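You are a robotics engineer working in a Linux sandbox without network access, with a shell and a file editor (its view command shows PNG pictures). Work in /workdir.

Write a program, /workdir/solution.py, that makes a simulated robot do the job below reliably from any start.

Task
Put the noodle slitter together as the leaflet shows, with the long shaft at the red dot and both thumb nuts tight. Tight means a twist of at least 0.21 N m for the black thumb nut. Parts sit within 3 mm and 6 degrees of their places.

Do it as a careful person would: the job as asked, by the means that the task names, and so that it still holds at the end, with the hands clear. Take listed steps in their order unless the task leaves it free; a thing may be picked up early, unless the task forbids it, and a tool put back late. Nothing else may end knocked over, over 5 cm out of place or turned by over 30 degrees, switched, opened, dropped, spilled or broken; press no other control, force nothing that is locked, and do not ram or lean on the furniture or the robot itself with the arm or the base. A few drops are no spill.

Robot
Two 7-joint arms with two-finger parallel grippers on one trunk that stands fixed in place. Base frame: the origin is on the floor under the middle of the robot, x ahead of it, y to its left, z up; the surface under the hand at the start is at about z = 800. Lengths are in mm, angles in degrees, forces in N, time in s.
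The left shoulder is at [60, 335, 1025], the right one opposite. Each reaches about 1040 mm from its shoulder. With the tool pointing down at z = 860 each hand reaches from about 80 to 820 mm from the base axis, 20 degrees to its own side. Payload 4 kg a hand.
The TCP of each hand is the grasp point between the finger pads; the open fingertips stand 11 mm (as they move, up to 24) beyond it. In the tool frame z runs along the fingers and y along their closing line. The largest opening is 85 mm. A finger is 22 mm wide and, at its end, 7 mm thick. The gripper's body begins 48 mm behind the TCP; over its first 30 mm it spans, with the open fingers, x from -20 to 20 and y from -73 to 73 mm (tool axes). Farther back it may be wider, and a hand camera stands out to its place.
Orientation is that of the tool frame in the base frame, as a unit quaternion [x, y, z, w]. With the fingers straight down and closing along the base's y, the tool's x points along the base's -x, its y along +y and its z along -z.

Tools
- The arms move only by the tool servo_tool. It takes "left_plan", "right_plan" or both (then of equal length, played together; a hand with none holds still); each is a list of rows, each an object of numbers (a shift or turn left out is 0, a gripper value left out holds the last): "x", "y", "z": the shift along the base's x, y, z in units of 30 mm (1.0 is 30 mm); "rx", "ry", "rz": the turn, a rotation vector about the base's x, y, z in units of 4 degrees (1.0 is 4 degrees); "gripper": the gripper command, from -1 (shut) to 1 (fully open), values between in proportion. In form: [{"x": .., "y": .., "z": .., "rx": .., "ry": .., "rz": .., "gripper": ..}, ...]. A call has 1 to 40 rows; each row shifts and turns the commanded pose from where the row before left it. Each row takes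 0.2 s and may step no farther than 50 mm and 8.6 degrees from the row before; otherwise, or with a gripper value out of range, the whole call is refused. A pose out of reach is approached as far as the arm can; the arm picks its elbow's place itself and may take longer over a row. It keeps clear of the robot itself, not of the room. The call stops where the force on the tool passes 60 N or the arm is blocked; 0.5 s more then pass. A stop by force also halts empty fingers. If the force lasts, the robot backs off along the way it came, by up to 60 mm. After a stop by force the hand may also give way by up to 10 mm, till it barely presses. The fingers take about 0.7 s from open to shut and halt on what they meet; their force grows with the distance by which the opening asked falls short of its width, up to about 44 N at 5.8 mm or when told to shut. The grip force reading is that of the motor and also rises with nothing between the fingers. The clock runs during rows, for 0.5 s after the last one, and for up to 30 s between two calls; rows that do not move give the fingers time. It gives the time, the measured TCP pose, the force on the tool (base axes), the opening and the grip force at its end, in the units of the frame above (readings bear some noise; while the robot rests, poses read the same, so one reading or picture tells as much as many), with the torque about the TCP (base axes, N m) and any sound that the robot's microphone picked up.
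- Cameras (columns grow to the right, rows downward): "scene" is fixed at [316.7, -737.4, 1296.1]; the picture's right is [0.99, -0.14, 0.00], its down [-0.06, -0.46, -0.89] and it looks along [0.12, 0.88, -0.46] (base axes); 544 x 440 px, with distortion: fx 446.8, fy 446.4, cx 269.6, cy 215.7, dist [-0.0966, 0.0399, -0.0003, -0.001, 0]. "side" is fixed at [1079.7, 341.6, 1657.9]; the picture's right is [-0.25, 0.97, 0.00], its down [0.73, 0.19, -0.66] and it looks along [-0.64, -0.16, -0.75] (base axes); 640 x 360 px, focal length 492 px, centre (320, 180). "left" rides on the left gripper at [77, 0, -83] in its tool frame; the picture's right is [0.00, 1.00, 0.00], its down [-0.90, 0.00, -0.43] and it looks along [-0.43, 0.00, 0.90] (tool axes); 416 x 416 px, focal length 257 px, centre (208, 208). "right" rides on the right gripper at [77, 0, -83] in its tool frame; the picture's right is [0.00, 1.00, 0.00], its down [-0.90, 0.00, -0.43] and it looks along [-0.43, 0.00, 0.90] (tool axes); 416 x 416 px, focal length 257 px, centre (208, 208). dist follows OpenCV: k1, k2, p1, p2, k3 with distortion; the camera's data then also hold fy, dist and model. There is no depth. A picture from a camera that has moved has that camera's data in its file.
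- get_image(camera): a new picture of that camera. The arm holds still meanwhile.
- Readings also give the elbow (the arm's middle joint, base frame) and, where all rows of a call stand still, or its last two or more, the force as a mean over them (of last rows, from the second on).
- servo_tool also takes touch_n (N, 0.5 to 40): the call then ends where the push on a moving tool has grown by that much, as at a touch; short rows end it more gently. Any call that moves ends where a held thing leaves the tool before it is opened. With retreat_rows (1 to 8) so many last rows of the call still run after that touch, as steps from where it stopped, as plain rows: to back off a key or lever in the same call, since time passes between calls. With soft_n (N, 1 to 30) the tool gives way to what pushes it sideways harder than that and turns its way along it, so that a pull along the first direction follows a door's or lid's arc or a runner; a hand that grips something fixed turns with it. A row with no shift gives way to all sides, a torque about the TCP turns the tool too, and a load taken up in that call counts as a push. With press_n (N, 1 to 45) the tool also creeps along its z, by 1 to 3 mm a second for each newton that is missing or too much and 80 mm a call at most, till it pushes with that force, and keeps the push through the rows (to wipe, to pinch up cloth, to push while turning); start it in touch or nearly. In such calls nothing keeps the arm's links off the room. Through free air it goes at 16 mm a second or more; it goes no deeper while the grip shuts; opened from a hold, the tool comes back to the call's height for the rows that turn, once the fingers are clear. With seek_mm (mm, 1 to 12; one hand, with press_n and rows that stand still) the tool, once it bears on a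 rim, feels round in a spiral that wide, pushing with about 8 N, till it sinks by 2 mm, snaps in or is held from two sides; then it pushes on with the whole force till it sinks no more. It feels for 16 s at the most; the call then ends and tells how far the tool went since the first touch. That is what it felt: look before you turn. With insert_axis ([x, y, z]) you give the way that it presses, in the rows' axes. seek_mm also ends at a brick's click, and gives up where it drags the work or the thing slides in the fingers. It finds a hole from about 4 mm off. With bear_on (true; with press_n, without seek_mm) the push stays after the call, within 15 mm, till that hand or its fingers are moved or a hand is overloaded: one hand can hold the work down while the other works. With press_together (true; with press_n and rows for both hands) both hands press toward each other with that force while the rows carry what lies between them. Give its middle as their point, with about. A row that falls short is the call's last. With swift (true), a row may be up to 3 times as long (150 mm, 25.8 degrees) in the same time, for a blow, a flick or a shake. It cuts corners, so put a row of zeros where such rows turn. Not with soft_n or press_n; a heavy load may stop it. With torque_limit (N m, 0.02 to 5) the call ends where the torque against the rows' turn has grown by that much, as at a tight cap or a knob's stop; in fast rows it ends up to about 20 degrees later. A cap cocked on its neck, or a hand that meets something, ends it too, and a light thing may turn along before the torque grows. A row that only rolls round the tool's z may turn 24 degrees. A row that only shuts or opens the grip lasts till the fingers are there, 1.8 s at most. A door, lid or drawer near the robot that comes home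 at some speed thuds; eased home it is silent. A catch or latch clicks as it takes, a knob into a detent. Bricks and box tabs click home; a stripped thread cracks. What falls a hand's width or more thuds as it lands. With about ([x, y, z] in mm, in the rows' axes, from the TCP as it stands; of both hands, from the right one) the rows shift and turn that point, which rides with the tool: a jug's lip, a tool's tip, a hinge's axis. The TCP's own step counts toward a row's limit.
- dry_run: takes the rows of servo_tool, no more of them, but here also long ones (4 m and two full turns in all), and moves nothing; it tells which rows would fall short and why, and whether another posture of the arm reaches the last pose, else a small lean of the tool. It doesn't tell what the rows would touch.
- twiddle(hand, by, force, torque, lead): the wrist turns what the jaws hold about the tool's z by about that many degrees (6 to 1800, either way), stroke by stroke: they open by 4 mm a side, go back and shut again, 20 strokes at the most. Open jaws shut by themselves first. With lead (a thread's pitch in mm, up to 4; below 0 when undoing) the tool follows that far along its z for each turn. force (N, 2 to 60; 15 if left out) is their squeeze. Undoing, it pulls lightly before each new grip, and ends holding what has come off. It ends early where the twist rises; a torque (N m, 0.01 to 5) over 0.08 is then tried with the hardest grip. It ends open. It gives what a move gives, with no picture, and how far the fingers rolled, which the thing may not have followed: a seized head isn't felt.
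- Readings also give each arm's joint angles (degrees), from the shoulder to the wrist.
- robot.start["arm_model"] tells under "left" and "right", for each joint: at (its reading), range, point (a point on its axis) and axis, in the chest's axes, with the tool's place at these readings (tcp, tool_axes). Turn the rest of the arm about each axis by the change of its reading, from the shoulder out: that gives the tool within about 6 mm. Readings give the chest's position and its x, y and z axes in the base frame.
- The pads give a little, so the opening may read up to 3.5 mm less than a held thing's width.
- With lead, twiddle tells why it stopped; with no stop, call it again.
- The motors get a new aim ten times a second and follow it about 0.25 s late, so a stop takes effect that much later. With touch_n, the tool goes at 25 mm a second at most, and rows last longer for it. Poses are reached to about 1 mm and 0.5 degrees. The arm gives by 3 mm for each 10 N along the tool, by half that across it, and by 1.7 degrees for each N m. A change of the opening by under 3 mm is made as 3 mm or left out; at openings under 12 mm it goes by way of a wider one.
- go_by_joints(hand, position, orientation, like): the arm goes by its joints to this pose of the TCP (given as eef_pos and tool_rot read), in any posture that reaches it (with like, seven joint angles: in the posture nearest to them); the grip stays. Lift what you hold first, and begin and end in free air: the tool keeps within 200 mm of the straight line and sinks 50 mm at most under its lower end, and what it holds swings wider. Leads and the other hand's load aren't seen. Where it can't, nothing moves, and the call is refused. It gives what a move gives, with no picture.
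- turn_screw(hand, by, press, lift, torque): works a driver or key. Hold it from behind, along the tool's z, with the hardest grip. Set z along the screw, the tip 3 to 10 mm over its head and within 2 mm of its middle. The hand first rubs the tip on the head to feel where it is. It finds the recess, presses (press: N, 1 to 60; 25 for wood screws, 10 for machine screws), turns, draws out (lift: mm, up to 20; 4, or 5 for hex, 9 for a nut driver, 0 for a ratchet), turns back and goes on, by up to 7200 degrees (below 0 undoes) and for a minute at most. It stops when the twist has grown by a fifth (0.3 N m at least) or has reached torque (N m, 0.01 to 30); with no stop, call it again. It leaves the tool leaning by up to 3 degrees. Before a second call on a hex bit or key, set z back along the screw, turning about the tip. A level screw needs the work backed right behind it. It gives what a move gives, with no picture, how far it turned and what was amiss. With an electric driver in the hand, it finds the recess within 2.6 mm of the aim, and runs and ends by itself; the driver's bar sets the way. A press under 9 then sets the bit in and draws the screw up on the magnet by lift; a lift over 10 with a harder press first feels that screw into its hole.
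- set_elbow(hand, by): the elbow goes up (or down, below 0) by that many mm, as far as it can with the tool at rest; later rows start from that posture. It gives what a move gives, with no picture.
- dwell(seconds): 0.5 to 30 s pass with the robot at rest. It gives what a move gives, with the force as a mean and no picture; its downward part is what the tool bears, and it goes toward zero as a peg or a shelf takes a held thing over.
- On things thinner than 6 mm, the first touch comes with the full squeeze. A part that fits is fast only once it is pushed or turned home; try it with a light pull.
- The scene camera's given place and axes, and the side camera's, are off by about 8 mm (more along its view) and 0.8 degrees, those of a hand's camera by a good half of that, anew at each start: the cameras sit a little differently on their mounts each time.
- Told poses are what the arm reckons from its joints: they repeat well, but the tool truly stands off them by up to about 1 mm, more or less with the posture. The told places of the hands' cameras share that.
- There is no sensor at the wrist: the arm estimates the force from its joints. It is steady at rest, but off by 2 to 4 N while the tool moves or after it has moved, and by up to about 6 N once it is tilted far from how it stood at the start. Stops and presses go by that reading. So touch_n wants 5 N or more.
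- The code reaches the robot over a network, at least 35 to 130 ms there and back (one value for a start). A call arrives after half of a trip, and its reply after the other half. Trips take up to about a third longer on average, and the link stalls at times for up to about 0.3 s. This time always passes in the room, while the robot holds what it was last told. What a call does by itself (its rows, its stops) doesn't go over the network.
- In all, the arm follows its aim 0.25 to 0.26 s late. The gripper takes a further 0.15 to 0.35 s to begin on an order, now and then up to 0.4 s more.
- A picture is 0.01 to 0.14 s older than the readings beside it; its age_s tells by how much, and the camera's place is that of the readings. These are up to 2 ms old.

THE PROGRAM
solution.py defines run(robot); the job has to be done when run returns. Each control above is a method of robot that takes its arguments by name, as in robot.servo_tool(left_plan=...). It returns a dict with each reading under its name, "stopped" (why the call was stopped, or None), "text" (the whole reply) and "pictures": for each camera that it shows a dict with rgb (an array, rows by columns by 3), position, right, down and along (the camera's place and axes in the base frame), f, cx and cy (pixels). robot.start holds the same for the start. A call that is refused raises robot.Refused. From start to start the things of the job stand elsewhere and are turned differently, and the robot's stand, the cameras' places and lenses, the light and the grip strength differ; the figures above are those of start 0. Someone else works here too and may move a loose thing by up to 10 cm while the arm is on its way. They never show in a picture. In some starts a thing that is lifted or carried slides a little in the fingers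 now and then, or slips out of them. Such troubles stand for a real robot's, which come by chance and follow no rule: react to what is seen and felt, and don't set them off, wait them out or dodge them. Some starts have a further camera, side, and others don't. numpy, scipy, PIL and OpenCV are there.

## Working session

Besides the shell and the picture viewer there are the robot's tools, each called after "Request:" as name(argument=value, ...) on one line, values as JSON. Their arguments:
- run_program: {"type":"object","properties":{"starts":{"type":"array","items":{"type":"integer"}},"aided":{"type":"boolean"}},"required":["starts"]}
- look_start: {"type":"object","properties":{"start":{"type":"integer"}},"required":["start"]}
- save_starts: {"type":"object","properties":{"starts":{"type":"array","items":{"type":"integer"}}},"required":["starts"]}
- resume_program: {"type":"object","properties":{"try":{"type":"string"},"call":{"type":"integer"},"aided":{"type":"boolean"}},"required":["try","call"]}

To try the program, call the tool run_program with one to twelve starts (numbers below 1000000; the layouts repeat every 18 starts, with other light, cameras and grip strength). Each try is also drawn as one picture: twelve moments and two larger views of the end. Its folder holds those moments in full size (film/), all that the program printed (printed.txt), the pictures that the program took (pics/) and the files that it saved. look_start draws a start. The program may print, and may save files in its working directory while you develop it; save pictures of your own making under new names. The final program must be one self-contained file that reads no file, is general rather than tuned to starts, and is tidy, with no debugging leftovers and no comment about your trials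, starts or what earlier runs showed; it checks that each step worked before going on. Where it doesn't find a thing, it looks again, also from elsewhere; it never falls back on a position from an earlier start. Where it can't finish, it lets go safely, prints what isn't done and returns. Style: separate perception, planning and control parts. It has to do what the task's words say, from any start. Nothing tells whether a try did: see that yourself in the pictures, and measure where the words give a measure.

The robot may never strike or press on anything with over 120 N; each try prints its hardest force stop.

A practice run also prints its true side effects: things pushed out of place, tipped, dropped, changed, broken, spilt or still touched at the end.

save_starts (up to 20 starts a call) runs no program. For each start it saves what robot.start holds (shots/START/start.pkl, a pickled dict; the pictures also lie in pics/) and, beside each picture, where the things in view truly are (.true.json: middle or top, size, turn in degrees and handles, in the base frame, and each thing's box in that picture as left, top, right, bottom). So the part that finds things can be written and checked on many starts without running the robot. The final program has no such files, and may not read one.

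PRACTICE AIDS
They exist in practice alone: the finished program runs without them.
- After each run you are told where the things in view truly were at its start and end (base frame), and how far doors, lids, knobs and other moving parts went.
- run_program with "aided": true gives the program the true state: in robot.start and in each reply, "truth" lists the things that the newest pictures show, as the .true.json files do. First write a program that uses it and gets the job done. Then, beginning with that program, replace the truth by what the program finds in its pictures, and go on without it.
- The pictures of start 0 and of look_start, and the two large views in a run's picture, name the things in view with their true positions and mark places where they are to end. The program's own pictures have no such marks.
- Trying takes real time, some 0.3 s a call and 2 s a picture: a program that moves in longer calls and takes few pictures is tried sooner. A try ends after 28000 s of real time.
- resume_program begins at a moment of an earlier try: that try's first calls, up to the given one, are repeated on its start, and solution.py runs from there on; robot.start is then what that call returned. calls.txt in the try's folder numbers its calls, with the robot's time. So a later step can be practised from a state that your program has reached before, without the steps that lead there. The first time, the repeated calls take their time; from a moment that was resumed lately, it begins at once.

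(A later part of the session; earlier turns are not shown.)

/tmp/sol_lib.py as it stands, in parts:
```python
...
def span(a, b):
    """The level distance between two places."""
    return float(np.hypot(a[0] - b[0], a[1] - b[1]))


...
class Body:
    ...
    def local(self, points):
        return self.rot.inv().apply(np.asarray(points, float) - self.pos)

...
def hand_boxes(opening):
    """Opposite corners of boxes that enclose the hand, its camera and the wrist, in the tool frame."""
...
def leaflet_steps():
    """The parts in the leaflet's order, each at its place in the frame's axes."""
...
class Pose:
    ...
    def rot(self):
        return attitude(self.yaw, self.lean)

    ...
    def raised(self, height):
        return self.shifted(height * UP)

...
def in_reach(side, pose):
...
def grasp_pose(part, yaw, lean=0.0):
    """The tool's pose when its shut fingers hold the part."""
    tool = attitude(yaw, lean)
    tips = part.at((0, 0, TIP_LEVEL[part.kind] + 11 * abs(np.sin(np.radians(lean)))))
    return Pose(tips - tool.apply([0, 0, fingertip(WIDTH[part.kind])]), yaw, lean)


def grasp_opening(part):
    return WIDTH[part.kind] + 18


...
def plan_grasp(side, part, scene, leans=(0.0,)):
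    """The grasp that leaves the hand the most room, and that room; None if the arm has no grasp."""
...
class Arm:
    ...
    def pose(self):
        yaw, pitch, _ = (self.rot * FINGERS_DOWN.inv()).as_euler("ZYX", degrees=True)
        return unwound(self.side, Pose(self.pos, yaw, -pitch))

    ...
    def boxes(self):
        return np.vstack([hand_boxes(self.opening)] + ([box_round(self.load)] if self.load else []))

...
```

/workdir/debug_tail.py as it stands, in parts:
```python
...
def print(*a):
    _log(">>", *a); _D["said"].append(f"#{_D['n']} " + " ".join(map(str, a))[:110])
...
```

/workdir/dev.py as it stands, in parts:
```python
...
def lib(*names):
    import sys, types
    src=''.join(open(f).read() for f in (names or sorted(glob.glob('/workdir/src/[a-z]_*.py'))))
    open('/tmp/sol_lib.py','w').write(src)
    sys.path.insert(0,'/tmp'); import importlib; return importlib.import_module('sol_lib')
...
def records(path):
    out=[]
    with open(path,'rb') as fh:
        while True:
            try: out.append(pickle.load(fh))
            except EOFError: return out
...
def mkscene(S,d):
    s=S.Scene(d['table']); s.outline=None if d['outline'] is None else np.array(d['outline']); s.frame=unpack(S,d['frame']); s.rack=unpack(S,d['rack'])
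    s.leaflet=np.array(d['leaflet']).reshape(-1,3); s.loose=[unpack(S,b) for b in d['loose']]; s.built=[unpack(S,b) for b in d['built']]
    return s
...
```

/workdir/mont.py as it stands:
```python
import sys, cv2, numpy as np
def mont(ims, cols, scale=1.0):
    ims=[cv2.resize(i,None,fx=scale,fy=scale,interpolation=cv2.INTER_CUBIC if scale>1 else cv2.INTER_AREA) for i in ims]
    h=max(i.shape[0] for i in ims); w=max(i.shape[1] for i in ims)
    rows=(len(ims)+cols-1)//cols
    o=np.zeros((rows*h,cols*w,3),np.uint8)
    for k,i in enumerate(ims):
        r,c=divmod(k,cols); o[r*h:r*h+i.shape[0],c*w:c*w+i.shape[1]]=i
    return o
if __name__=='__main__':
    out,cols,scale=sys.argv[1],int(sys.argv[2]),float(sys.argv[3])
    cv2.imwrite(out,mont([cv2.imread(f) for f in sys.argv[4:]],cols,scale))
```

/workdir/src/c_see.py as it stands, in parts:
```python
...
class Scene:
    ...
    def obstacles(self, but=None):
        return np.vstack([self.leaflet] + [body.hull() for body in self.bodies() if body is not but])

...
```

```bash
cd /workdir && cat src/b_shapes.py; cat dev.py
```

```text
# ======================================================================================
# Shapes: each thing in its own frame, with z = 0 on its underside
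# ======================================================================================

def segment(a, b, pitch):
    """Points along a straight edge, and its direction at each."""
    a, b = np.array(a, float), np.array(b, float)
    length = np.linalg.norm(b - a)
    count = max(1, int(length / pitch))
    steps = (np.arange(count) + 0.5)[:, None] / count
    return a + steps * (b - a), np.tile((b - a) / length, (count, 1))


def circle(x, y, z, radius, pitch):
    """Points round a level circle, and its direction at each."""
    angles = np.linspace(0, 2 * np.pi, max(16, int(2 * np.pi * radius / pitch)), endpoint=False)
    cos, sin, zero = np.cos(angles), np.sin(angles), np.zeros(len(angles))
    return np.c_[x + radius * cos, y + radius * sin, z + zero], np.c_[-sin, cos, zero]


def crossing(start, step, low, high):
    """The stretch of each line start + t * step that lies between low and high."""
    step = np.where(np.abs(step) < 1e-9, 1e-9, step)
    a, b = (low - start) / step, (high - start) / step
    return np.minimum(a, b), np.maximum(a, b)


@dataclass
class Rod:
    """An upright cylinder; `shows` names which of its top, foot and sides make clean edges."""
    x: float
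    y: float
    radius: float
    low: float
    high: float
    shows: str = "top foot sides"

    def edges(self, eye, pitch):
        found = [circle(self.x, self.y, z, self.radius, pitch)
                 for name, z in (("top", self.high), ("foot", self.low)) if name in self.shows]
        away = span(eye, (self.x, self.y))
        if "sides" in self.shows and away > 3 * self.radius:
            toward, spread = bearing(eye[:2] - [self.x, self.y]), np.degrees(np.arccos(self.radius / away))
            for angle in (toward - spread, toward + spread):
                foot = [self.x, self.y, self.low] + self.radius * heading(angle)
                found.append(segment(foot, foot + (self.high - self.low) * UP, 1.5 * pitch))
        return found

    def hides(self, points, eye, skin):
        sight, start = eye - points, points[:, :2] - [self.x, self.y]
        enter, leave = crossing(points[:, 2], sight[:, 2], self.low - skin, self.high + skin)
        a = (sight[:, :2] ** 2).sum(1) + 1e-9
        b = (sight[:, :2] * start).sum(1)
        gap = b * b - a * ((start ** 2).sum(1) - (self.radius + skin) ** 2)
        root = np.sqrt(np.maximum(gap, 0))
        enter = np.maximum(np.maximum(enter, (-b - root) / a), 0)
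        return (gap > 0) & (enter < np.minimum(np.minimum(leave, (-b + root) / a), 1))

    def hull(self):
        return np.vstack([circle(self.x, self.y, z, self.radius, 6)[0]
                          for z in np.linspace(self.low, self.high, 2 + int((self.high - self.low) / 10))])


@dataclass
class Block:
    """A box between two corners; its edges keep `trim` away from rounded corners."""
    low: tuple
    high: tuple
    shows: str = "top foot"
    trim: float = 0.0

    def rim(self, z, pitch, trim):
        (x0, y0, _), (x1, y1, _) = self.low, self.high
        return ([segment((x0 + trim, y, z), (x1 - trim, y, z), pitch) for y in (y0, y1)]
                + [segment((x, y0 + trim, z), (x, y1 - trim, z), pitch) for x in (x0, x1)])

    def edges(self, eye, pitch):
        return [edge for name, z in (("top", self.high[2]), ("foot", self.low[2])) if name in self.shows
                for edge in self.rim(z, 1.5 * pitch, self.trim)]

    def hides(self, points, eye, skin):
        enter, leave = crossing(points, eye - points, np.array(self.low) - skin, np.array(self.high) + skin)
        return np.maximum(enter.max(1), 0) < np.minimum(leave.min(1), 1)

    def hull(self):
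        counts = 2 + (np.subtract(self.high, self.low) / 10).astype(int)
        return np.stack(np.meshgrid(*map(np.linspace, self.low, self.high, counts)), -1).reshape(-1, 3)


class Marking:
    """Edges on a face, such as the mouth of a hole; they hide nothing."""

    def __init__(self, *curves):
        self.curves = list(curves)

    def edges(self, eye, pitch):
        return self.curves

    def hides(self, points, eye, skin):
        return np.zeros(len(points), bool)

    def hull(self):
        return np.vstack([points for points, _ in self.curves])[::4]


def spot(x, y, z, radius):
    return Marking(circle(x, y, z, radius, 1.5))


def square(z, side):
    return Marking(*Block((-side / 2, -side / 2, z), (side / 2, side / 2, z)).rim(z, 0.6, 0.5))


def teeth(z):
    corners = [(17.0, -11.0), (17.0, -6.0), (20.0, -4.6), (22.3, -1.4), (22.3, 1.4), (20.0, 4.6), (17.0, 6.0), (17.0, 11.0)]
    outline = [radius * heading(tooth + angle) + z * UP
               for tooth in np.arange(0, 360, TOOTH_PITCH) for radius, angle in corners]
    return Marking(*[segment(a, b, 1.2) for a, b in zip(outline, outline[1:]) if span(a, b) > 1.2])


TOOTH_PITCH = 22.5
DISC_HEIGHT, STACK_PITCH = 12.0, 12.2
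BASE_TOP, SOCKET_TOP, SHOULDER_TOP, PLATE_TOP, STUD_TOP = 14.0, 26.0, 102.0, 112.0, 129.0
BUSH_LEVEL, CRANK_LEVEL = 102.5, 122.0
SOCKET_X = {"long shaft": 20.0, "short shaft": -20.0}
POST_X = (75.0, -75.0)
RED_DOT = (20.0, -34.0, BASE_TOP)
LEAFLET_SIZE = (440.0, 310.0)
RACK_TOP = 28.0
RACK_PLACES = {"short shaft": (-60.0, 0.0, 6.0), "long shaft": (-10.0, 0.0, 6.0), "crank": (50.0, 0.0, 28.0)}
KNOB_IN_RACK = (110.0, 0.0, 70.0)
COUNT = {"short shaft": 1, "long shaft": 1, "ring": 5, "spacer": 5, "gear": 2, "plate": 1, "bush": 2, "nut": 2,
         "crank": 1}
HEIGHT = {"ring": 12.0, "spacer": 12.0, "gear": 12.0, "bush": 18.0, "nut": 16.0, "plate": 10.0,
          "short shaft": 109.0, "long shaft": 129.0, "crank": 22.0, "frame": BASE_TOP, "rack": RACK_TOP,
          "round tip": 0.0, "square tip": 0.0, "stud tip": 0.0}
WIDTH = {"ring": 46.0, "spacer": 32.0, "gear": 44.5, "bush": 26.0, "nut": 30.0, "plate": 40.0,
         "short shaft": 12.0, "long shaft": 12.0, "crank": 22.0}
DISCS = ("spacer", "gear", "bush", "nut", "ring")
TIPS = {"short shaft": "round tip", "long shaft": "square tip"}
SHAPES = {
    "ring": [Rod(0, 0, 22.8, 0, 11.3, "foot sides"), spot(0, 0, 12, 22.4), spot(0, 0, 12, 6.1)],
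    "spacer": [Rod(0, 0, 15.8, 0, 12), spot(0, 0, 12, 6.1)],
    "gear": [Rod(0, 0, 16.9, 0, 12, ""), teeth(12), spot(0, 0, 12, 6.1)],
    "bush": [Rod(0, 0, 12.7, 9.5, 18), Rod(0, 0, 8.5, 0, 9.5, "foot"), *[spot(0, 0, z, 6.0) for z in (0, 18)]],
    "nut": [Rod(0, 0, 14.6, 5, 16), Rod(0, 0, 8, 0, 5, "foot"), *[spot(0, 0, z, 4.0) for z in (0, 16)]],
    "plate": [Block((-92, -20, 0), (92, 20, 10), trim=8),
              *[spot(x, 0, 10, 9.2) for x in SOCKET_X.values()], *[spot(x, 0, 10, 4.4) for x in POST_X]],
    "short shaft": [Rod(0, 0, 5.9, 0, 106.5, "foot sides"), Rod(0, 0, 3.8, 106.5, 109, "top")],
    "long shaft": [Rod(0, 0, 5.9, 0, 107, "foot sides"), Block((-4, -4, 107), (4, 4, 127.5), ""), square(129, 4.7)],
    "round tip": [Rod(0, 0, 5.9, -14, -2.3, "top sides"), Rod(0, 0, 3.8, -2.3, 0, "top")],
    "square tip": [Block((-3.9, -3.9, -14), (3.9, 3.9, -1.6), ""), square(-1.6, 7.8), square(0, 4.7)],
    "stud tip": [Rod(0, 0, 3.9, -6, -1.3, "top"), Rod(0, 0, 2.75, -1.3, 0, "top")],
    "crank": [Rod(0, 0, 11, 0, 22, "top"), square(22, 8.6), Block((12, -6, 12), (52, 6, 18), "top", 1),
              Rod(60, 0, 9.2, 18, 56, "top sides")],
    "frame": [Block((-95, -44.6, 0), (95, 44.6, BASE_TOP - 0.5), "top"), spot(*RED_DOT, 6.6),
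              Block((-36, -15, BASE_TOP), (36, 15, SOCKET_TOP), "top"),
              *[spot(x, 0, SOCKET_TOP, 6.0) for x in SOCKET_X.values()],
              *[Rod(x, 0, 7.4, BASE_TOP, SHOULDER_TOP, "top sides") for x in POST_X],
              *[Rod(x, 0, 3.9, SHOULDER_TOP, STUD_TOP - 1.3, "") for x in POST_X],
              *[spot(x, 0, STUD_TOP, 2.75) for x in POST_X]],
    "rack": [Block((-85, -30, 0), (85, 30, RACK_TOP))],
}


@dataclass(eq=False)
class Body:
    """A thing of a known shape at a place."""
    kind: str
    pos: np.ndarray
    rot: Rotation = field(default_factory=Rotation.identity)

    @property
    def yaw(self):
        return bearing(self.rot.apply([1, 0, 0]))

    @property
    def tilt(self):
        return float(np.degrees(np.arccos(np.clip(self.rot.apply(UP)[2], -1, 1))))

    @property
    def top(self):
        return self.at((0, 0, HEIGHT[self.kind]))

    @property
    def middle(self):
        return self.at((0, 0, HEIGHT[self.kind] / 2))

    def at(self, points):
        return self.rot.apply(points) + self.pos

    def local(self, points):
        return self.rot.inv().apply(np.asarray(points, float) - self.pos)

    def out_of(self, pos, rot):
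        """The body, so far given in the axes that stand at pos and rot, in the base frame."""
        return Body(self.kind, pos + rot.apply(self.pos), rot * self.rot)

    def into(self, pos, rot):
        """The body in the axes that stand at pos and rot."""
        return Body(self.kind, rot.inv().apply(self.pos - pos), rot.inv() * self.rot)

    def copy(self):
        return Body(self.kind, self.pos.copy(), self.rot)

    def hides(self, points, eye, skin):
        points, eye = self.local(points), self.local(eye)
        return np.any([piece.hides(points, eye, skin) for piece in SHAPES[self.kind]], axis=0)

    def holds(self, points):
        """Which of the points lie well inside it."""
        return self.hides(points, points + 1e-3 * UP, -2.0)

    def edges(self, eye, pitch=2.0):
        """The points of its edges that face the eye, and the edges' directions."""
        curves = [curve for piece in SHAPES[self.kind] for curve in piece.edges(self.local(eye), pitch)]
        points = self.at(np.vstack([curve[0] for curve in curves]))
        directions = self.rot.apply(np.vstack([curve[1] for curve in curves]))
        facing = ~self.hides(points, eye, -0.2)
        return points[facing], directions[facing]

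    def pieces(self):
        """Points that span each of its convex pieces."""
        return [self.at(piece.hull()) for piece in SHAPES[self.kind]]

    def hull(self):
        return np.vstack(self.pieces())


FINGERS_DOWN = Rotation.from_quat([0, 1, 0, 0])
CAMERA_AXES = Rotation.from_euler("ZYX", [90, 0, -25.5], degrees=True).as_matrix()


def attitude(yaw, lean=0.0):
    """The tool pointing down, its camera looking toward `yaw`, its fingers leaning that way by `lean`."""
    return Rotation.from_euler("ZY", [yaw, -lean], degrees=True) * FINGERS_DOWN


def fingertip(opening):
    """How far the fingertips stand beyond the TCP."""
    return float(np.interp(opening, [0, 21, 32, 42, 53, 64, 75, 85], [24.3, 24.1, 23.5, 22.3, 20.6, 17.8, 14.5, 11]))


def hand_boxes(opening):
    """Opposite corners of boxes that enclose the hand, its camera and the wrist, in the tool frame."""
    tip, half = fingertip(opening), opening / 2
    boxes = [((-20, -73, -78), (20, 73, -40)), ((-52, -45, -115), (100, 45, -72)), ((-55, -55, -400), (78, 55, -115))]
    for x, out, low, high in ((11, 9, tip - 14, tip), (11, 15, tip - 38, tip - 14), (19, 27, -48, tip - 35)):
        boxes += [((-x, half, low), (x, half + out, high)), ((-x, -half - out, low), (x, -half, high))]
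    return np.array(boxes, float)


def hand_outline(opening):
    """Corners of the convex pieces of the hand that its camera sees, in the tool frame."""
    tip, half = fingertip(opening), opening / 2
    pieces = [[(x, y, z) for x in (-16, 16) for y in (-35, 35) for z in (-48, -58)]]
    for side in (-1, 1):
        pad = ((half, tip - 1), (half + 7, tip - 1), (half + 12, tip - 14), (half + 15, tip - 38), (half, tip - 38))
        pieces.append([(x, side * y, z) for x in (-10.5, 10.5) for y, z in pad])
        links = ((14, half, tip - 38), (14, half + 26, tip - 34), (20, 75, -58), (20, half / 2, -58))
        pieces.append([(front * x, side * y, z) for front in (-1, 1) for x, y, z in links])
    return [np.array(piece, float) for piece in pieces]


import json, glob, numpy as np, cv2
from scipy.spatial.transform import Rotation as Rot
np.set_printoptions(precision=2,suppress=True,linewidth=200)
def load(path):
    d=json.load(open(path[:-4]+'.json'))
    for k in ('position','right','down','along'): d[k]=np.array(d[k])
    d['rgb']=cv2.imread(path)[...,::-1].copy(); d['path']=path
    return d
def grid(img,x0,y0,x1,y1,s=8,step=10):
    c=cv2.resize(img[y0:y1,x0:x1,::-1],None,fx=s,fy=s,interpolation=cv2.INTER_CUBIC)
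    for x in range((x0//step+1)*step,x1,step):
        X=int((x-x0+.5)*s); cv2.line(c,(X,0),(X,8),(0,255,255),1); cv2.putText(c,str(x),(X-12,20),0,.35,(0,255,255))
    for y in range((y0//step+1)*step,y1,step):
        Y=int((y-y0+.5)*s); cv2.line(c,(0,Y),(8,Y),(0,255,255),1); cv2.putText(c,str(y),(10,Y+4),0,.35,(0,255,255))
    return c
import pickle, time
from mont import mont
def lib(*names):
    import sys, types
    src=''.join(open(f).read() for f in (names or sorted(glob.glob('/workdir/src/[a-z]_*.py'))))
    open('/tmp/sol_lib.py','w').write(src)
    sys.path.insert(0,'/tmp'); import importlib; return importlib.import_module('sol_lib')
def truth(s):
    return json.load(open(f'/workdir/shots/{s%18}/pics/000_scene.true.json'))['things']
def overlay(S,view,bodies,s=2,others=None,crop=None,mask=False):
    im=cv2.resize(view.rgb[...,::-1].clip(0,255).astype(np.uint8),None,fx=s,fy=s,interpolation=cv2.INTER_CUBIC)
    if mask:
        m=cv2.resize(view.clear,None,fx=s,fy=s)<0.5; im[m,1]=np.minimum(im[m,1].astype(int)+50,255)
    for b in bodies:
        _,px,_=S.visible_edges(b,view,bodies if others is None else others)
        for p in px: cv2.circle(im,tuple(((p+.5)*s*16-8).round().astype(int)),12,(0,255,0),-1,cv2.LINE_AA,4)
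    if crop is not None:
        c=((view.project(crop[0])+.5)*s).astype(int); r=crop[1]
        im=cv2.copyMakeBorder(im,r,r,r,r,0); c=np.clip(c,0,int(416*s)); im=im[c[1]:c[1]+2*r,c[0]:c[0]+2*r]
    return im
def records(path):
    out=[]
    with open(path,'rb') as fh:
        while True:
            try: out.append(pickle.load(fh))
            except EOFError: return out
def unpack(S,t): return None if t is None else S.Body(t[0],np.array(t[1]),Rot.from_quat(t[2]))
def looks(run): return {r['n']:r for r in records(f'/workdir/runs/{run}/looks.pkl')}
def mkview(S,r,mount=None):
    p=dict(r['pic']); p['rgb']=cv2.imdecode(np.frombuffer(p['rgb'],np.uint8),1)
    return S.View(p,np.array(r['state']['mounts'][r['side']]) if mount is None else mount,r['pos'],r.get('hand') or S.hand_outline(r['opening']))
def mkscene(S,d):
    s=S.Scene(d['table']); s.outline=None if d['outline'] is None else np.array(d['outline']); s.frame=unpack(S,d['frame']); s.rack=unpack(S,d['rack'])
    s.leaflet=np.array(d['leaflet']).reshape(-1,3); s.loose=[unpack(S,b) for b in d['loose']]; s.built=[unpack(S,b) for b in d['built']]
    return s
def raw(r): return cv2.imdecode(np.frombuffer(r['pic']['rgb'],np.uint8),1)[...,::-1]
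```

```bash
cd /workdir && grep -n -B12 -A14 "#470" runs/026_start59/log.txt | cut -c1-260; sed -n 460,476p runs/026_start59/calls.txt | cut -c1-400
```

```text
326-  #452 line_up in 1: err [0.24 0.45 0.41] yaw 0.43 lean -0.2
327-  #453 servo_tool {'touch_n': 6} pos [369.4, 213.4, 948.1] F [-0.4, -1.0, 0.8] Tz -0.04 w 30.0 stop=row 9 (left hand): TOUCH  
328-  #455 twiddle {'by': 1800, 'force': 15, 'torque': 0.35, 'lead': 1.25} pos [370.9, 213.1, 945.8] F [-2.9, -0.3, -0.7] Tz -0.08 w 44.8 stop=  fingers rolled: 980.0 | strokes: 6
329-  #456 twiddle {'by': 1800, 'force': 15, 'torque': 0.35, 'lead': 1.25} pos [370.6, 213.1, 944.4] F [-0.5, 0.0, 0.0] Tz -0.09 w 44.8 stop=  fingers rolled: 720.0 | strokes: 5
330-  #457 twiddle {'by': 1800, 'force': 15, 'torque': 0.35, 'lead': 1.25} pos [369.7, 213.2, 943.6] F [-0.5, -0.8, -1.1] Tz -0.23 w 45.1 stop=the twist at the wrist rose to the torque asked for  fingers rolled: 457.0 | strokes: 5
331-  #459 grip 0 -> 29.6 pos [369.9 213.5 943.7]
332-  #461 grip 46 -> 45.5 pos [370.  213.4 943.7]
333-  fit#464 refit_frame frame m=0.84 pos [444.4  221.83 799.84] d [-0.18  0.66  0.  ] yaw -174.9 (-0.0) tilt 0.0 TRUE [444.0, 220.0, 865.0] foot 800.0 yaw -175.0 tilt 0
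334-  fit#464 find_built nut m=0.75 pos [369.61 214.01 911.9 ] d [-0.09 -1.06  0.06] yaw -174.8 (+0.0) tilt 0.3
335-  fit#464 find_built nut m=0.73 pos [370.18 213.89 912.99] d [ 0.47 -1.18 -4.85] yaw -174.8 (-0.0) tilt 0.0
336-== call 464 t=1083.9 step 18 build nut
337-  #469 untwist right load=None [-105.   17.  -96.   92.   17.   90.    8.] -> [38. 11. -3. 77.  0. 92.  0.]
338:  #470 servo_tool {} pos [312.0, 253.8, 912.1] F [1.1, 0.3, 1.5] Tz 0.01 w 65.5 stop=row 18 (right hand): the force on the tool passed its limit at 60 N (the readings are from after the stop)  stops so far: 1, the hardest at 60 N
339->> Trouble with the nut: the right arm was stopped: stopped in row 18 (right hand): the force on the tool passed its limit at 60 N (the readings are from after the stop); the commanded pose is now the measured one
340-== call 470 t=1110.0 step 18 recover nut
341-  #471 servo_tool {} pos [310.9, 254.7, 914.7] F [-1.2, 1.4, 2.5] Tz 0.06 w 82.5 stop=  stops so far: 1, the hardest at 60 N
342-  #471 grip 82 -> 82.5 pos [310.9 254.7 914.7]
343-  #472 servo_tool {} pos [329.9, 519.7, 1119.8] F [-0.5, 0.2, -1.4] Tz -0.09 w 85.1 stop=  stops so far: 1, the hardest at 60 N
344-  #472 grip 85 -> 85.1 pos [ 329.9  519.7 1119.8]
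345-  #473 servo_tool {} pos [329.4, -280.0, 1099.1] F [1.0, 0.0, 0.8] Tz 0.16 w 84.7 stop=  stops so far: 1, the hardest at 60 N
346-  #475 servo_tool {} pos [589.8, -279.7, 1099.9] F [1.0, 1.2, 1.4] Tz -0.06 w 84.7 stop=  stops so far: 1, the hardest at 60 N
347-  #477 servo_tool {} pos [329.7, -480.1, 1120.0] F [0.6, -0.4, 1.1] Tz 0.14 w 84.7 stop=  stops so far: 1, the hardest at 60 N
348-  #478 servo_tool {} pos [329.3, 559.9, 1100.2] F [0.8, -1.3, -0.9] Tz -0.03 w 85.1 stop=  stops so far: 1, the hardest at 60 N
349-  #480 servo_tool {} pos [591.1, 559.7, 1099.5] F [-0.7, -0.4, -0.7] Tz -0.29 w 85.1 stop=  stops so far: 1, the hardest at 60 N
350-  #482 servo_tool {} pos [588.8, 279.8, 1099.9] F [-1.2, 0.0, -2.6] Tz -0.19 w 85.1 stop=  stops so far: 1, the hardest at 60 N
351-  #484 servo_tool {} pos [590.6, -0.3, 1099.6] F [-1.8, 0.0, -1.9] Tz -0.28 w 85.1 stop=  stops so far: 1, the hardest at 60 N
352-  #486 servo_tool {} pos [330.8, -0.2, 1100.3] F [-0.7, -0.1, -0.2] Tz -0.13 w 85.1 stop=  stops so far: 1, the hardest at 60 N
460 1078.5 s servo_tool
461 1079.9 s servo_tool
462 1081.1 s servo_tool
463 1083.9 s servo_tool
464 1084.0 s get_image
465 1088.2 s servo_tool
466 1092.1 s servo_tool
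467 1095.8 s servo_tool
468 1099.0 s servo_tool
469 1105.6 s go_by_joints
470 1110.0 s servo_tool
471 1111.5 s servo_tool
472 1112.5 s servo_tool
473 1118.2 s servo_tool
474 1118.3 s get_image
475 1121.1 s servo_tool
476 1121.2 s get_image
```

```bash
cd /workdir && cat > t28.py <<'EOF'
from dev import *
S=lib()
st=[s for n,s in records('runs/026_start59/states.pkl') if n==464][-1]
sc=mkscene(S,st)
print(sc.frame.pos, sc.frame.yaw, sc.rack.pos, sc.rack.yaw)
for p in sc.loose: print(p.kind,p.pos,p.tilt)
for p in sc.loose:
    if p.kind=='nut':
        print('nut',p.pos, S.span(p.pos,sc.frame.pos))
        print(' left', S.plan_grasp('left',p,sc))
        for side in ('left','right'):
            print(' ',side,S.plan_grasp(side,p,sc,(0,-8,-16,-24,8,16)))
EOF
python3 t28.py
```

```text
[444.4  221.83 799.84] -174.8314725683015 [583.05 472.46 799.84] -120.95991252158524
crank [557.39 429.45 827.9 ] 0.003160836776280939
nut [309.74 250.63 799.84] 0.0
nut [309.74 250.63 799.84] 137.70535662564762
 left (Pose(pos=array([309.74, 250.63, 828.45]), yaw=np.float64(165.0), lean=0.0), 0.0)
  left (Pose(pos=array([309.74, 250.63, 828.45]), yaw=np.float64(165.0), lean=0), 0.0)
  right (Pose(pos=array([309.74, 250.63, 828.45]), yaw=np.float64(240.0), lean=0), 0.0)
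```

```bash
cd /workdir && sed -n 352,400p runs/026_start59/log.txt | grep -v "servo_tool {} " | cut -c1-230; python3 - <<'EOF'
from dev import *
for n,s in records('runs/026_start59/states.pkl'):
    print(n,[np.round(b[1][:2]) for b in s['loose'] if b[0]=='nut'])
EOF
```

```text
  stock table 799.8 (array([444.12, 220.7 , 799.84]), -174.9) (array([583.8 , 472.55, 799.84]), -120.9) 2 built 18 lack {}
  PLACES [([428.0, 100.0], 0.19), ([882.0, 456.0], 0.12), ([834.0, 24.0], 0.11), ([498.0, 106.0], 0.1)]
  fit#492 refit_loose nut m=0.80 pos [308.86 250.48 799.84] d [-0.06 -2.41  0.  ] yaw 0.0 (+0.0) tilt 0.0
  #494 servo_tool {'touch_n': 8.0} pos [309.2, 250.8, 828.3] F [0.6, -0.6, 1.2] Tz 0.04 w 48.1 stop=  stops so far: 1, the hardest at 60 N
  #495 grip 0 -> 29.6 pos [309.1 250.5 828.2]
  #498 servo_tool {'touch_n': 6} pos [360.1, 50.7, 828.4] F [0.2, -0.7, 2.4] Tz 0.16 w 29.6 stop=row 13 (right hand): TOUCH  stops so far: 1, the hardest at 60 N
  #499 dwell stops so far: 1, the hardest at 60 N
  release nut at [ 98.7  161.75   0.2 ]
  #500 grip 46 -> 45.5 pos [360.2  50.9 828.4]
  #501 SET DOWN nut [360.3   50.78 807.88] tilt 0 lean 0
  fit#504 refit_loose nut m=0.87 pos [359.65  50.79 799.84] d [-1.08  1.24  0.  ] yaw -45.3 (+0.0) tilt 0.3
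  #506 servo_tool {'touch_n': 8.0} pos [359.0, 51.2, 828.5] F [-1.0, -0.4, -0.5] Tz 0.03 w 48.5 stop=  stops so far: 1, the hardest at 60 N
  #507 grip 0 -> 29.6 pos [359.1  50.9 828.7]
  fit#510 find_load nut m=0.61 pos [488.71 224.61 959.83] d [-0.03  0.3   0.  ] yaw 4.7 (+0.0) tilt 0.1
  fit#510 find_load nut m=0.78 pos [488.49 224.56 960.44] d [-0.24  0.25  0.6 ] yaw 4.7 (+0.0) tilt 0.6
  fit#510 trim_frame frame m=0.76 pos [443.25 220.58 799.84] d [-0.87 -0.12  0.  ] yaw -174.9 (+0.0) tilt 0.0 TRUE [444.0, 220.0, 865.0] foot 800.0 yaw -175.0 tilt 0
  tip#510 stud tip m=0.76 off [-0.11 -0.09  0.  ] yaw -0.0
  #512 line_up in 1: err [-0.27 -0.48  0.39] yaw 0.13 lean 0.2
  #513 servo_tool {'touch_n': 6} pos [517.9, 226.9, 948.7] F [-1.5, -1.2, 0.4] Tz -0.08 w 29.6 stop=row 9 (left hand): TOUCH  stops so far: 1, the hardest at 60 N
  #514 dwell stops so far: 1, the hardest at 60 N
  #515 twiddle {'by': 1800, 'force': 15, 'torque': 0.35, 'lead': 1.25} pos [519.3, 226.3, 947.7] F [-0.2, -0.5, -0.7] Tz -0.18 w 44.4 stop=  stops so far: 1, the hardest at 60 N | fingers rolled: 950.0 | strokes: 6
  #516 twiddle {'by': 1800, 'force': 15, 'torque': 0.35, 'lead': 1.25} pos [519.6, 226.5, 947.4] F [-0.9, -1.3, -0.4] Tz -0.14 w 44.4 stop=  stops so far: 1, the hardest at 60 N | fingers rolled: 720.0 | strokes: 5
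  #517 twiddle {'by': 1800, 'force': 15, 'torque': 0.35, 'lead': 1.25} pos [519.2, 226.4, 946.4] F [0.6, -0.7, -0.8] Tz -0.2 w 44.0 stop=the twist at the wrist rose to the torque asked for  stops so far: 1, the hardest at 60 N | f
  #519 grip 0 -> 29.6 pos [519.  226.9 946.3]
  #521 grip 46 -> 45.1 pos [519.2 226.6 946.4]
42 [array([309., 251.]), array([309.,  87.])]
70 [array([309., 251.]), array([309.,  87.])]
94 [array([309., 251.]), array([309.,  87.])]
110 [array([309., 251.]), array([309.,  87.])]
126 [array([309., 251.]), array([309.,  87.])]
142 [array([309., 251.]), array([309.,  87.])]
160 [array([309., 251.]), array([309.,  87.])]
176 [array([309., 251.]), array([309.,  87.])]
192 [array([309., 251.]), array([309.,  87.])]
208 [array([309., 251.]), array([309.,  87.])]
229 [array([309., 251.]), array([309.,  87.])]
259 [array([309., 251.]), array([309.,  87.])]
267 [array([309., 251.]), array([309.,  87.])]
334 [array([310.,  86.]), array([310., 251.])]
351 [array([310.,  86.]), array([310., 251.])]
372 [array([310.,  86.]), array([310., 251.])]
395 [array([310.,  86.]), array([310., 251.])]
418 [array([310.,  86.]), array([310., 251.])]
442 [array([310.,  86.]), array([310., 251.])]
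464 [array([310., 251.])]
470 [array([310., 251.])]
524 []
```

```bash
cd /workdir && grep -n "def obstacles" -A22 src/c_see.py
```

```text
576:    def obstacles(self, but=None):
577-        return np.vstack([self.leaflet] + [body.hull() for body in self.bodies() if body is not but])
578-
579-    def taken(self, place, margin):
580-        """Whether a known thing stands within the margin of this place."""
581-        return bool((np.linalg.norm(self.obstacles()[:, :2] - place[:2], axis=1) < margin).any())
582-
583-    def take_stock(self, views):
584-        """Finds all things anew."""
585-        if self.outline is None:
586-            self.outline = find_table(views, self.table)
587-        plans = {kind: Plan(views, WORK_LOW, WORK_HIGH, self.table + HEIGHT[kind], 2.0).keep_to(self.outline)
588-                 for kind in ("ring", "nut", "rack")}
589-        plans.update(dict.fromkeys(("frame", "plate", "spacer", "gear"), plans["ring"]), bush=plans["nut"])
590-        self.loose = []
591-        self.frame = self.find_ended(views, plans["frame"], "frame", RED_DOT, self.frame)
592-        if not self.frame:
593-            raise Trouble("the frame is not in sight")
594-        self.steady_frame()
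595-        self.rack = self.find_ended(views, plans["rack"], "rack", KNOB_IN_RACK, self.rack)
596-        built = [part.kind for part in self.built]
597-        if self.rack:
598-            racked = [Body(kind, np.array(place)).out_of(self.rack.pos, self.rack.rot)
```

```bash
cd /workdir && cat > t28.py <<'EOF'
from dev import *
import re,os
S=lib()
seen={}
for d in sorted(glob.glob('runs/02[2-6]_start*'),reverse=True):
    k=int(re.search(r'start(\d+)',d).group(1))
    if k%18 in seen or not os.path.exists(d+'/states.pkl'): continue
    R=records(d+'/states.pkl')
    if R[0][1]['built']: continue
    seen[k%18]=d
    sc=mkscene(S,R[0][1]); steps=S.leaflet_steps()
    sc.loose=[p for p in sc.loose if p.kind in('bush','nut','crank','plate')]
    out=[]
    for p in sc.loose:
        if p.kind=='plate': continue
        r=[]
        for upto in (14,15,19):
            sc.built=steps[:upto]
            g=S.plan_grasp('left',p,sc); r.append(None if not g else round(g[1]))
        if r[-1] is None or r[-1]<10: out.append((p.kind,p.pos[:2].round(),r))
    print(k%18,d,out)
EOF
python3 t28.py | sort -n
```

```text
0 runs/023_start54 [('bush', array([ 624., -164.]), [None, None, None])]
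1 runs/023_start55 [('nut', array([431., 188.]), [0, 0, 0])]
2 runs/023_start56 [('nut', array([257., 327.]), [None, None, None])]
3 runs/023_start57 [('crank', array([492., 465.]), [9, 9, 9]), ('bush', array([ 283., -257.]), [None, None, None])]
4 runs/023_start58 [('bush', array([ 263., -229.]), [None, None, None])]
5 runs/026_start59 [('crank', array([558., 430.]), [9, 9, 9]), ('nut', array([309., 251.]), [10, 0, 0])]
6 runs/026_start60 [('crank', array([652., 348.]), [9, 9, 9]), ('bush', array([ 400., -286.]), [None, None, None])]
7 runs/026_start61 [('crank', array([630., 357.]), [9, 9, 9]), ('nut', array([396., 226.]), [9, 8, 8])]
8 runs/026_start62 [('crank', array([524., 425.]), [9, 9, 9]), ('bush', array([ 245., -221.]), [None, None, None])]
9 runs/026_start63 [('crank', array([494., 409.]), [9, 9, 9])]
10 runs/026_start64 [('crank', array([565., 426.]), [9, 9, 9]), ('nut', array([472., 339.]), [5, 0, 0])]
11 runs/026_start65 [('bush', array([ 362., -308.]), [None, None, None]), ('bush', array([ 471., -328.]), [None, None, None])]
12 runs/026_start66 []
13 runs/026_start67 []
15 runs/026_start69 [('crank', array([630., 257.]), [9, 9, 9]), ('bush', array([ 644., -373.]), [None, None, None]), ('bush', array([ 491., -273.]), [None, None, None])]
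16 runs/023_start52 []
17 runs/023_start53 []
```

```bash
cd /workdir && cat > t28.py <<'EOF'
from dev import *
import re,os
S=lib()
def signed(pose,boxes,ob):
    pts=pose.rot.inv().apply(ob-pose.pos)[:,None]
    g=np.maximum(boxes[:,0]-pts,pts-boxes[:,1])
    d=np.sqrt((np.maximum(g,0)**2).sum(2))+np.minimum(g.max(2),0)
    return d.min(0)
for d,near in (('023_start55',(431,188)),('026_start59',(309,251)),('026_start64',(472,339))):
    R=records('runs/'+d+'/states.pkl')
    sc=mkscene(S,R[0][1]); steps=S.leaflet_steps()
    sc.loose=[p for p in sc.loose if p.kind in('bush','nut','crank','plate')]
    p=min(sc.loose,key=lambda p:S.span(p.pos,near))
    print(d,'frame',sc.frame.pos,sc.frame.yaw,'nut in frame',sc.frame.local(p.pos), 'rack',sc.rack.local(p.pos))
    for upto in (0,14,19):
        sc.built=steps[:upto]; ob=sc.obstacles(but=p); bx=S.hand_boxes(S.grasp_opening(p))
        for side in ('left','right'):
          for lean in (0,16,-16):
            row=[]
            for yaw in range(0,360,15):
                g=S.grasp_pose(p,yaw,lean)
                ok=S.in_reach(side,g) and S.in_reach(side,g.raised(60))
                row.append('%4d'%min(signed(g.raised(h),bx,ob).min() for h in (0,15,30,45,60)) if ok else '   .')
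            if upto==19 or lean==0: print(upto,side[0],'%3d'%lean,''.join(row))
EOF
python3 t28.py; grep -n "refit_loose nut\|grip 0\|SET DOWN" runs/023_start55/log.txt | tail -8 | cut -c1-200
```

```text
023_start55 frame [563.27 164.52 799.84] 2.961291335491011 nut in frame [-130.47   30.17    0.  ] rack [ 188.17 -167.28    0.  ]
0 l   0    .  -6   0  -6 -16 -14   0  -1 -13 -18 -18 -18 -18  -7   0  -6 -16 -14   0  -1  -3   .   .   .
0 r   0   -1  -6   .   .   .   .   0  -1 -13 -18 -18 -18 -18  -7   0  -6 -16 -14   0  -1  -3   0   3   2
14 l   0    .  -6   0  -6 -16 -14   0  -1 -13 -18 -18 -18 -18  -7   0  -6 -16 -14   0  -1  -3   .   .   .
14 r   0   -1  -6   .   .   .   .   0  -1 -13 -18 -18 -18 -18  -7   0  -6 -16 -14   0  -1  -3   0   3   2
19 l   0    . -12 -11 -15 -18 -18 -12 -11 -21 -21 -21 -21 -21 -18 -11 -15 -18 -18 -12 -11 -13   .   .   .
19 l  16    .   7   0  -4 -13 -18 -18 -18 -21 -21 -21 -21 -21 -20 -18 -18 -18  -7  -2   0   2   .   .   .
19 l -16    .   . -18 -18 -18  -7  -2  -9  -9  -7   .   .  -8  -9  -7  -4 -13 -18 -18 -18 -21   .   .   .
19 r   0  -11 -12   .   .   .   . -12 -11 -21 -21 -21 -21 -21 -18 -11 -15 -18 -18 -12 -11 -13 -11 -11 -11
19 r  16   15   7   .   .   .   . -18 -18 -21 -21 -21 -21   .   .   .   .   .   .   .   .   2   4  11  16
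19 r -16    .   .   .   .   .   .   .   .  -9  -7  -6  -6  -8  -9  -7  -4 -13 -18 -18 -18 -21 -21 -21 -21
026_start59 frame [444.48 220.72 799.84] -174.8312243327383 nut in frame [131.99 -42.33   0.  ] rack [ 331.23 -122.68    0.  ]
0 l   0    .   0   6  -8  -9  -6   3  -1 -14 -18 -18 -18 -11   0   6  -8  -9  -6   3  -1   2   9   .   .
0 r   0    1   0   6   .   .   .   .  -1 -14 -18 -18 -18 -11   0   6  -8  -9  -6   3  -1   2   9  11   8
14 l   0    .   0   6  -8  -9  -6   3  -1 -14 -18 -18 -18 -11   0   6  -8  -9  -6   3  -1   2   9   .   .
14 r   0    1   0   6   .   .   .   .  -1 -14 -18 -18 -18 -11   0   6  -8  -9  -6   3  -1   2   9  11   8
19 l   0    . -11  -7 -13 -18 -16  -3 -11 -21 -21 -21 -21 -21 -11  -7 -13 -18 -16  -3 -10 -11  -9   .   .
19 l  16    .   .   2  -3 -12 -18 -18 -16 -20 -21 -21 -21 -21 -14 -18 -18 -11   0   0   3   .   .   .   .
19 l -16    .   .   . -18 -11   0   0  -7   .   .   .   .   .   .   2  -3 -12 -18 -18 -15   .   .   .   .
19 r   0  -10 -11  -7   .   .   .   . -11 -21 -21 -21 -21 -21 -11  -7 -13 -18 -16  -3 -10 -11  -9  -6  -6
19 r  16    .   .   .   .   .   .   . -16 -20 -21 -21 -21 -21   .   .   .   .   .   .   .   .   .   .   .
19 r -16  -21   .   .   .   .   .   .   .   .   .   .   .   .   .   .   .   . -18 -18 -15 -20 -21 -21 -21
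026_start64 frame [487.91 199.86 800.29] -91.6928604384086 nut in frame [-138.33  -19.58    0.  ] rack [153.59 -74.35   0.  ]
0 l   0    .   . -10   5  -1 -15 -18 -18 -18 -16  -2   4  -9 -14 -10   5  -1  -1   3   3   2  -1  -2   .
0 r   0    .   .   .   .   .   .   .   .   .   .   .   .   .   .   .   .   .   .   .   .   .   .   .   .
14 l   0    .   . -10   5  -1 -15 -18 -18 -18 -16  -2   4  -9 -14 -10   5  -1  -1   3   3   2  -1  -2   .
14 r   0    .   .   .   .   .   .   .   .   .   .   .   .   .   .   .   .   .   .   .   .   .   .   .   .
19 l   0    .   . -16 -12 -12 -21 -21 -21 -21 -21 -13  -9 -18 -18 -16 -12 -11 -11  -5  -7 -11 -11 -11   .
19 l  16    .   . -18 -18 -17 -21 -21 -21 -21 -21 -19 -18 -18 -17  -8  -1   3  -2   0   3   9   8   1   .
19 l -16    .   .   .  -1  -9  -7  -6  -5  -5  -7  -8  -2   . -14 -18 -18 -17 -21 -21 -21 -21 -21   .   .
19 r   0    .   .   .   .   .   .   .   .   .   .   .   .   .   .   .   .   .   .   .   .   .   .   .   .
19 r  16    .   .   .   .   .   .   .   .   .   .   .   .   .   .   .   .   .   .   .   .   .   .   .   .
19 r -16    .   .   .   .   .   .   .   .   .   .   .   .   .   .   .   .   .   .   .   .   .   .   .   .
316:  #416 grip 0 -> 29.6 pos [638.1 168.4 943.6]
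322:  fit#424 refit_loose nut m=0.80 pos [432.39 186.96 799.84] d [ 3.77 -0.55  0.  ] yaw -0.0 (+0.0) tilt 0.0
324:  #427 grip 0 -> 29.9 pos [426.2 188.8 830.4]
328:  #433 SET DOWN nut [359.67  65.24 807.87] tilt 0 lean 16
329:  fit#436 refit_loose nut m=0.83 pos [359.48  66.65 799.84] d [-1.37  1.01  0.  ] yaw -90.0 (-0.1) tilt 0.2
331:  #439 grip 0 -> 29.9 pos [359.9  66.3 828.4]
341:  #453 grip 0 -> 28.7 pos [488.3 160.9 942.7]
350:  #463 grip 0 -> 21.9 pos [604.9 317.1 860.4]
```

```bash
cd /workdir && grep -n ">>\|== call\|SET DOWN\|RIGHTING" runs/026_start64/log.txt | head -40 | cut -c1-230
```

```text
5:== call 42 t=114.8 step 0 build short shaft
13:>> Trouble with the short shaft: the short shaft slipped out of the fingers
14:== call 51 t=147.1 step 0 recover short shaft
29:  RIGHTING short shaft tilt 90: ('right', Pose(pos=array([ 518.26, -127.19,  824.43]), yaw=-94.0824777126836, lean=np.float64(-56.0)), (0, 0, 46), 12.0)
35:  #107 SET DOWN short shaft [524.38 -69.42 854.83] tilt 0 lean 34
55:== call 151 t=413.5 step 1 build long shaft
65:>> Trouble with the long shaft: the long shaft slipped out of the fingers
66:== call 162 t=438.6 step 1 recover long shaft
80:  RIGHTING long shaft tilt 80: ('left', Pose(pos=array([520.75,  70.65, 835.71]), yaw=86.03562799775119, lean=np.float64(12.0)), (0, 0, 46), 12.0)
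86:  #215 SET DOWN long shaft [469.23 -57.18 806.39] tilt 90 lean 2
89:  RIGHTING long shaft tilt 90: ('left', Pose(pos=array([466.1 , -59.21, 827.82]), yaw=29.69176871142389, lean=np.float64(36.0)), (0, 0, 62), 12.0)
95:  #243 SET DOWN long shaft [526.22 -25.66 864.82] tilt 0 lean -55
128:>> Trouble with the long shaft: the long shaft did not go on
129:== call 344 t=889.1 step 1 recover long shaft
135:  #351 SET DOWN long shaft [525.17 -26.19 864.81] tilt 0 lean -0
162:== call 431 t=1100.2 step 2 build spacer
178:== call 451 t=1128.5 step 3 build ring
194:== call 467 t=1156.2 step 4 build ring
210:== call 483 t=1184.3 step 5 build spacer
226:== call 499 t=1211.8 step 6 build spacer
242:== call 515 t=1238.0 step 7 build ring
247:>> Trouble with the ring: the ring slipped out of the fingers
248:== call 523 t=1251.8 step 7 recover ring
271:== call 578 t=1377.2 step 8 build ring
287:== call 594 t=1407.0 step 9 build spacer
303:== call 611 t=1436.0 step 10 build spacer
310:  #623 SET DOWN spacer [540.08 -84.98 806.42] tilt 0 lean -0
326:== call 642 t=1495.0 step 11 build ring
342:== call 659 t=1526.3 step 12 build gear
361:== call 676 t=1552.6 step 13 build gear
380:== call 693 t=1581.3 step 14 build plate
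395:== call 716 t=1616.0 step 15 build bush
411:== call 734 t=1643.3 step 16 build bush
427:== call 752 t=1671.7 step 17 build nut
445:== call 774 t=1892.6 step 18 build nut
452:  #785 SET DOWN nut [390.85 410.42 808.33] tilt 0 lean -23
470:== call 809 t=2134.2 step 19 build crank
490:>> The slitter is assembled.
```

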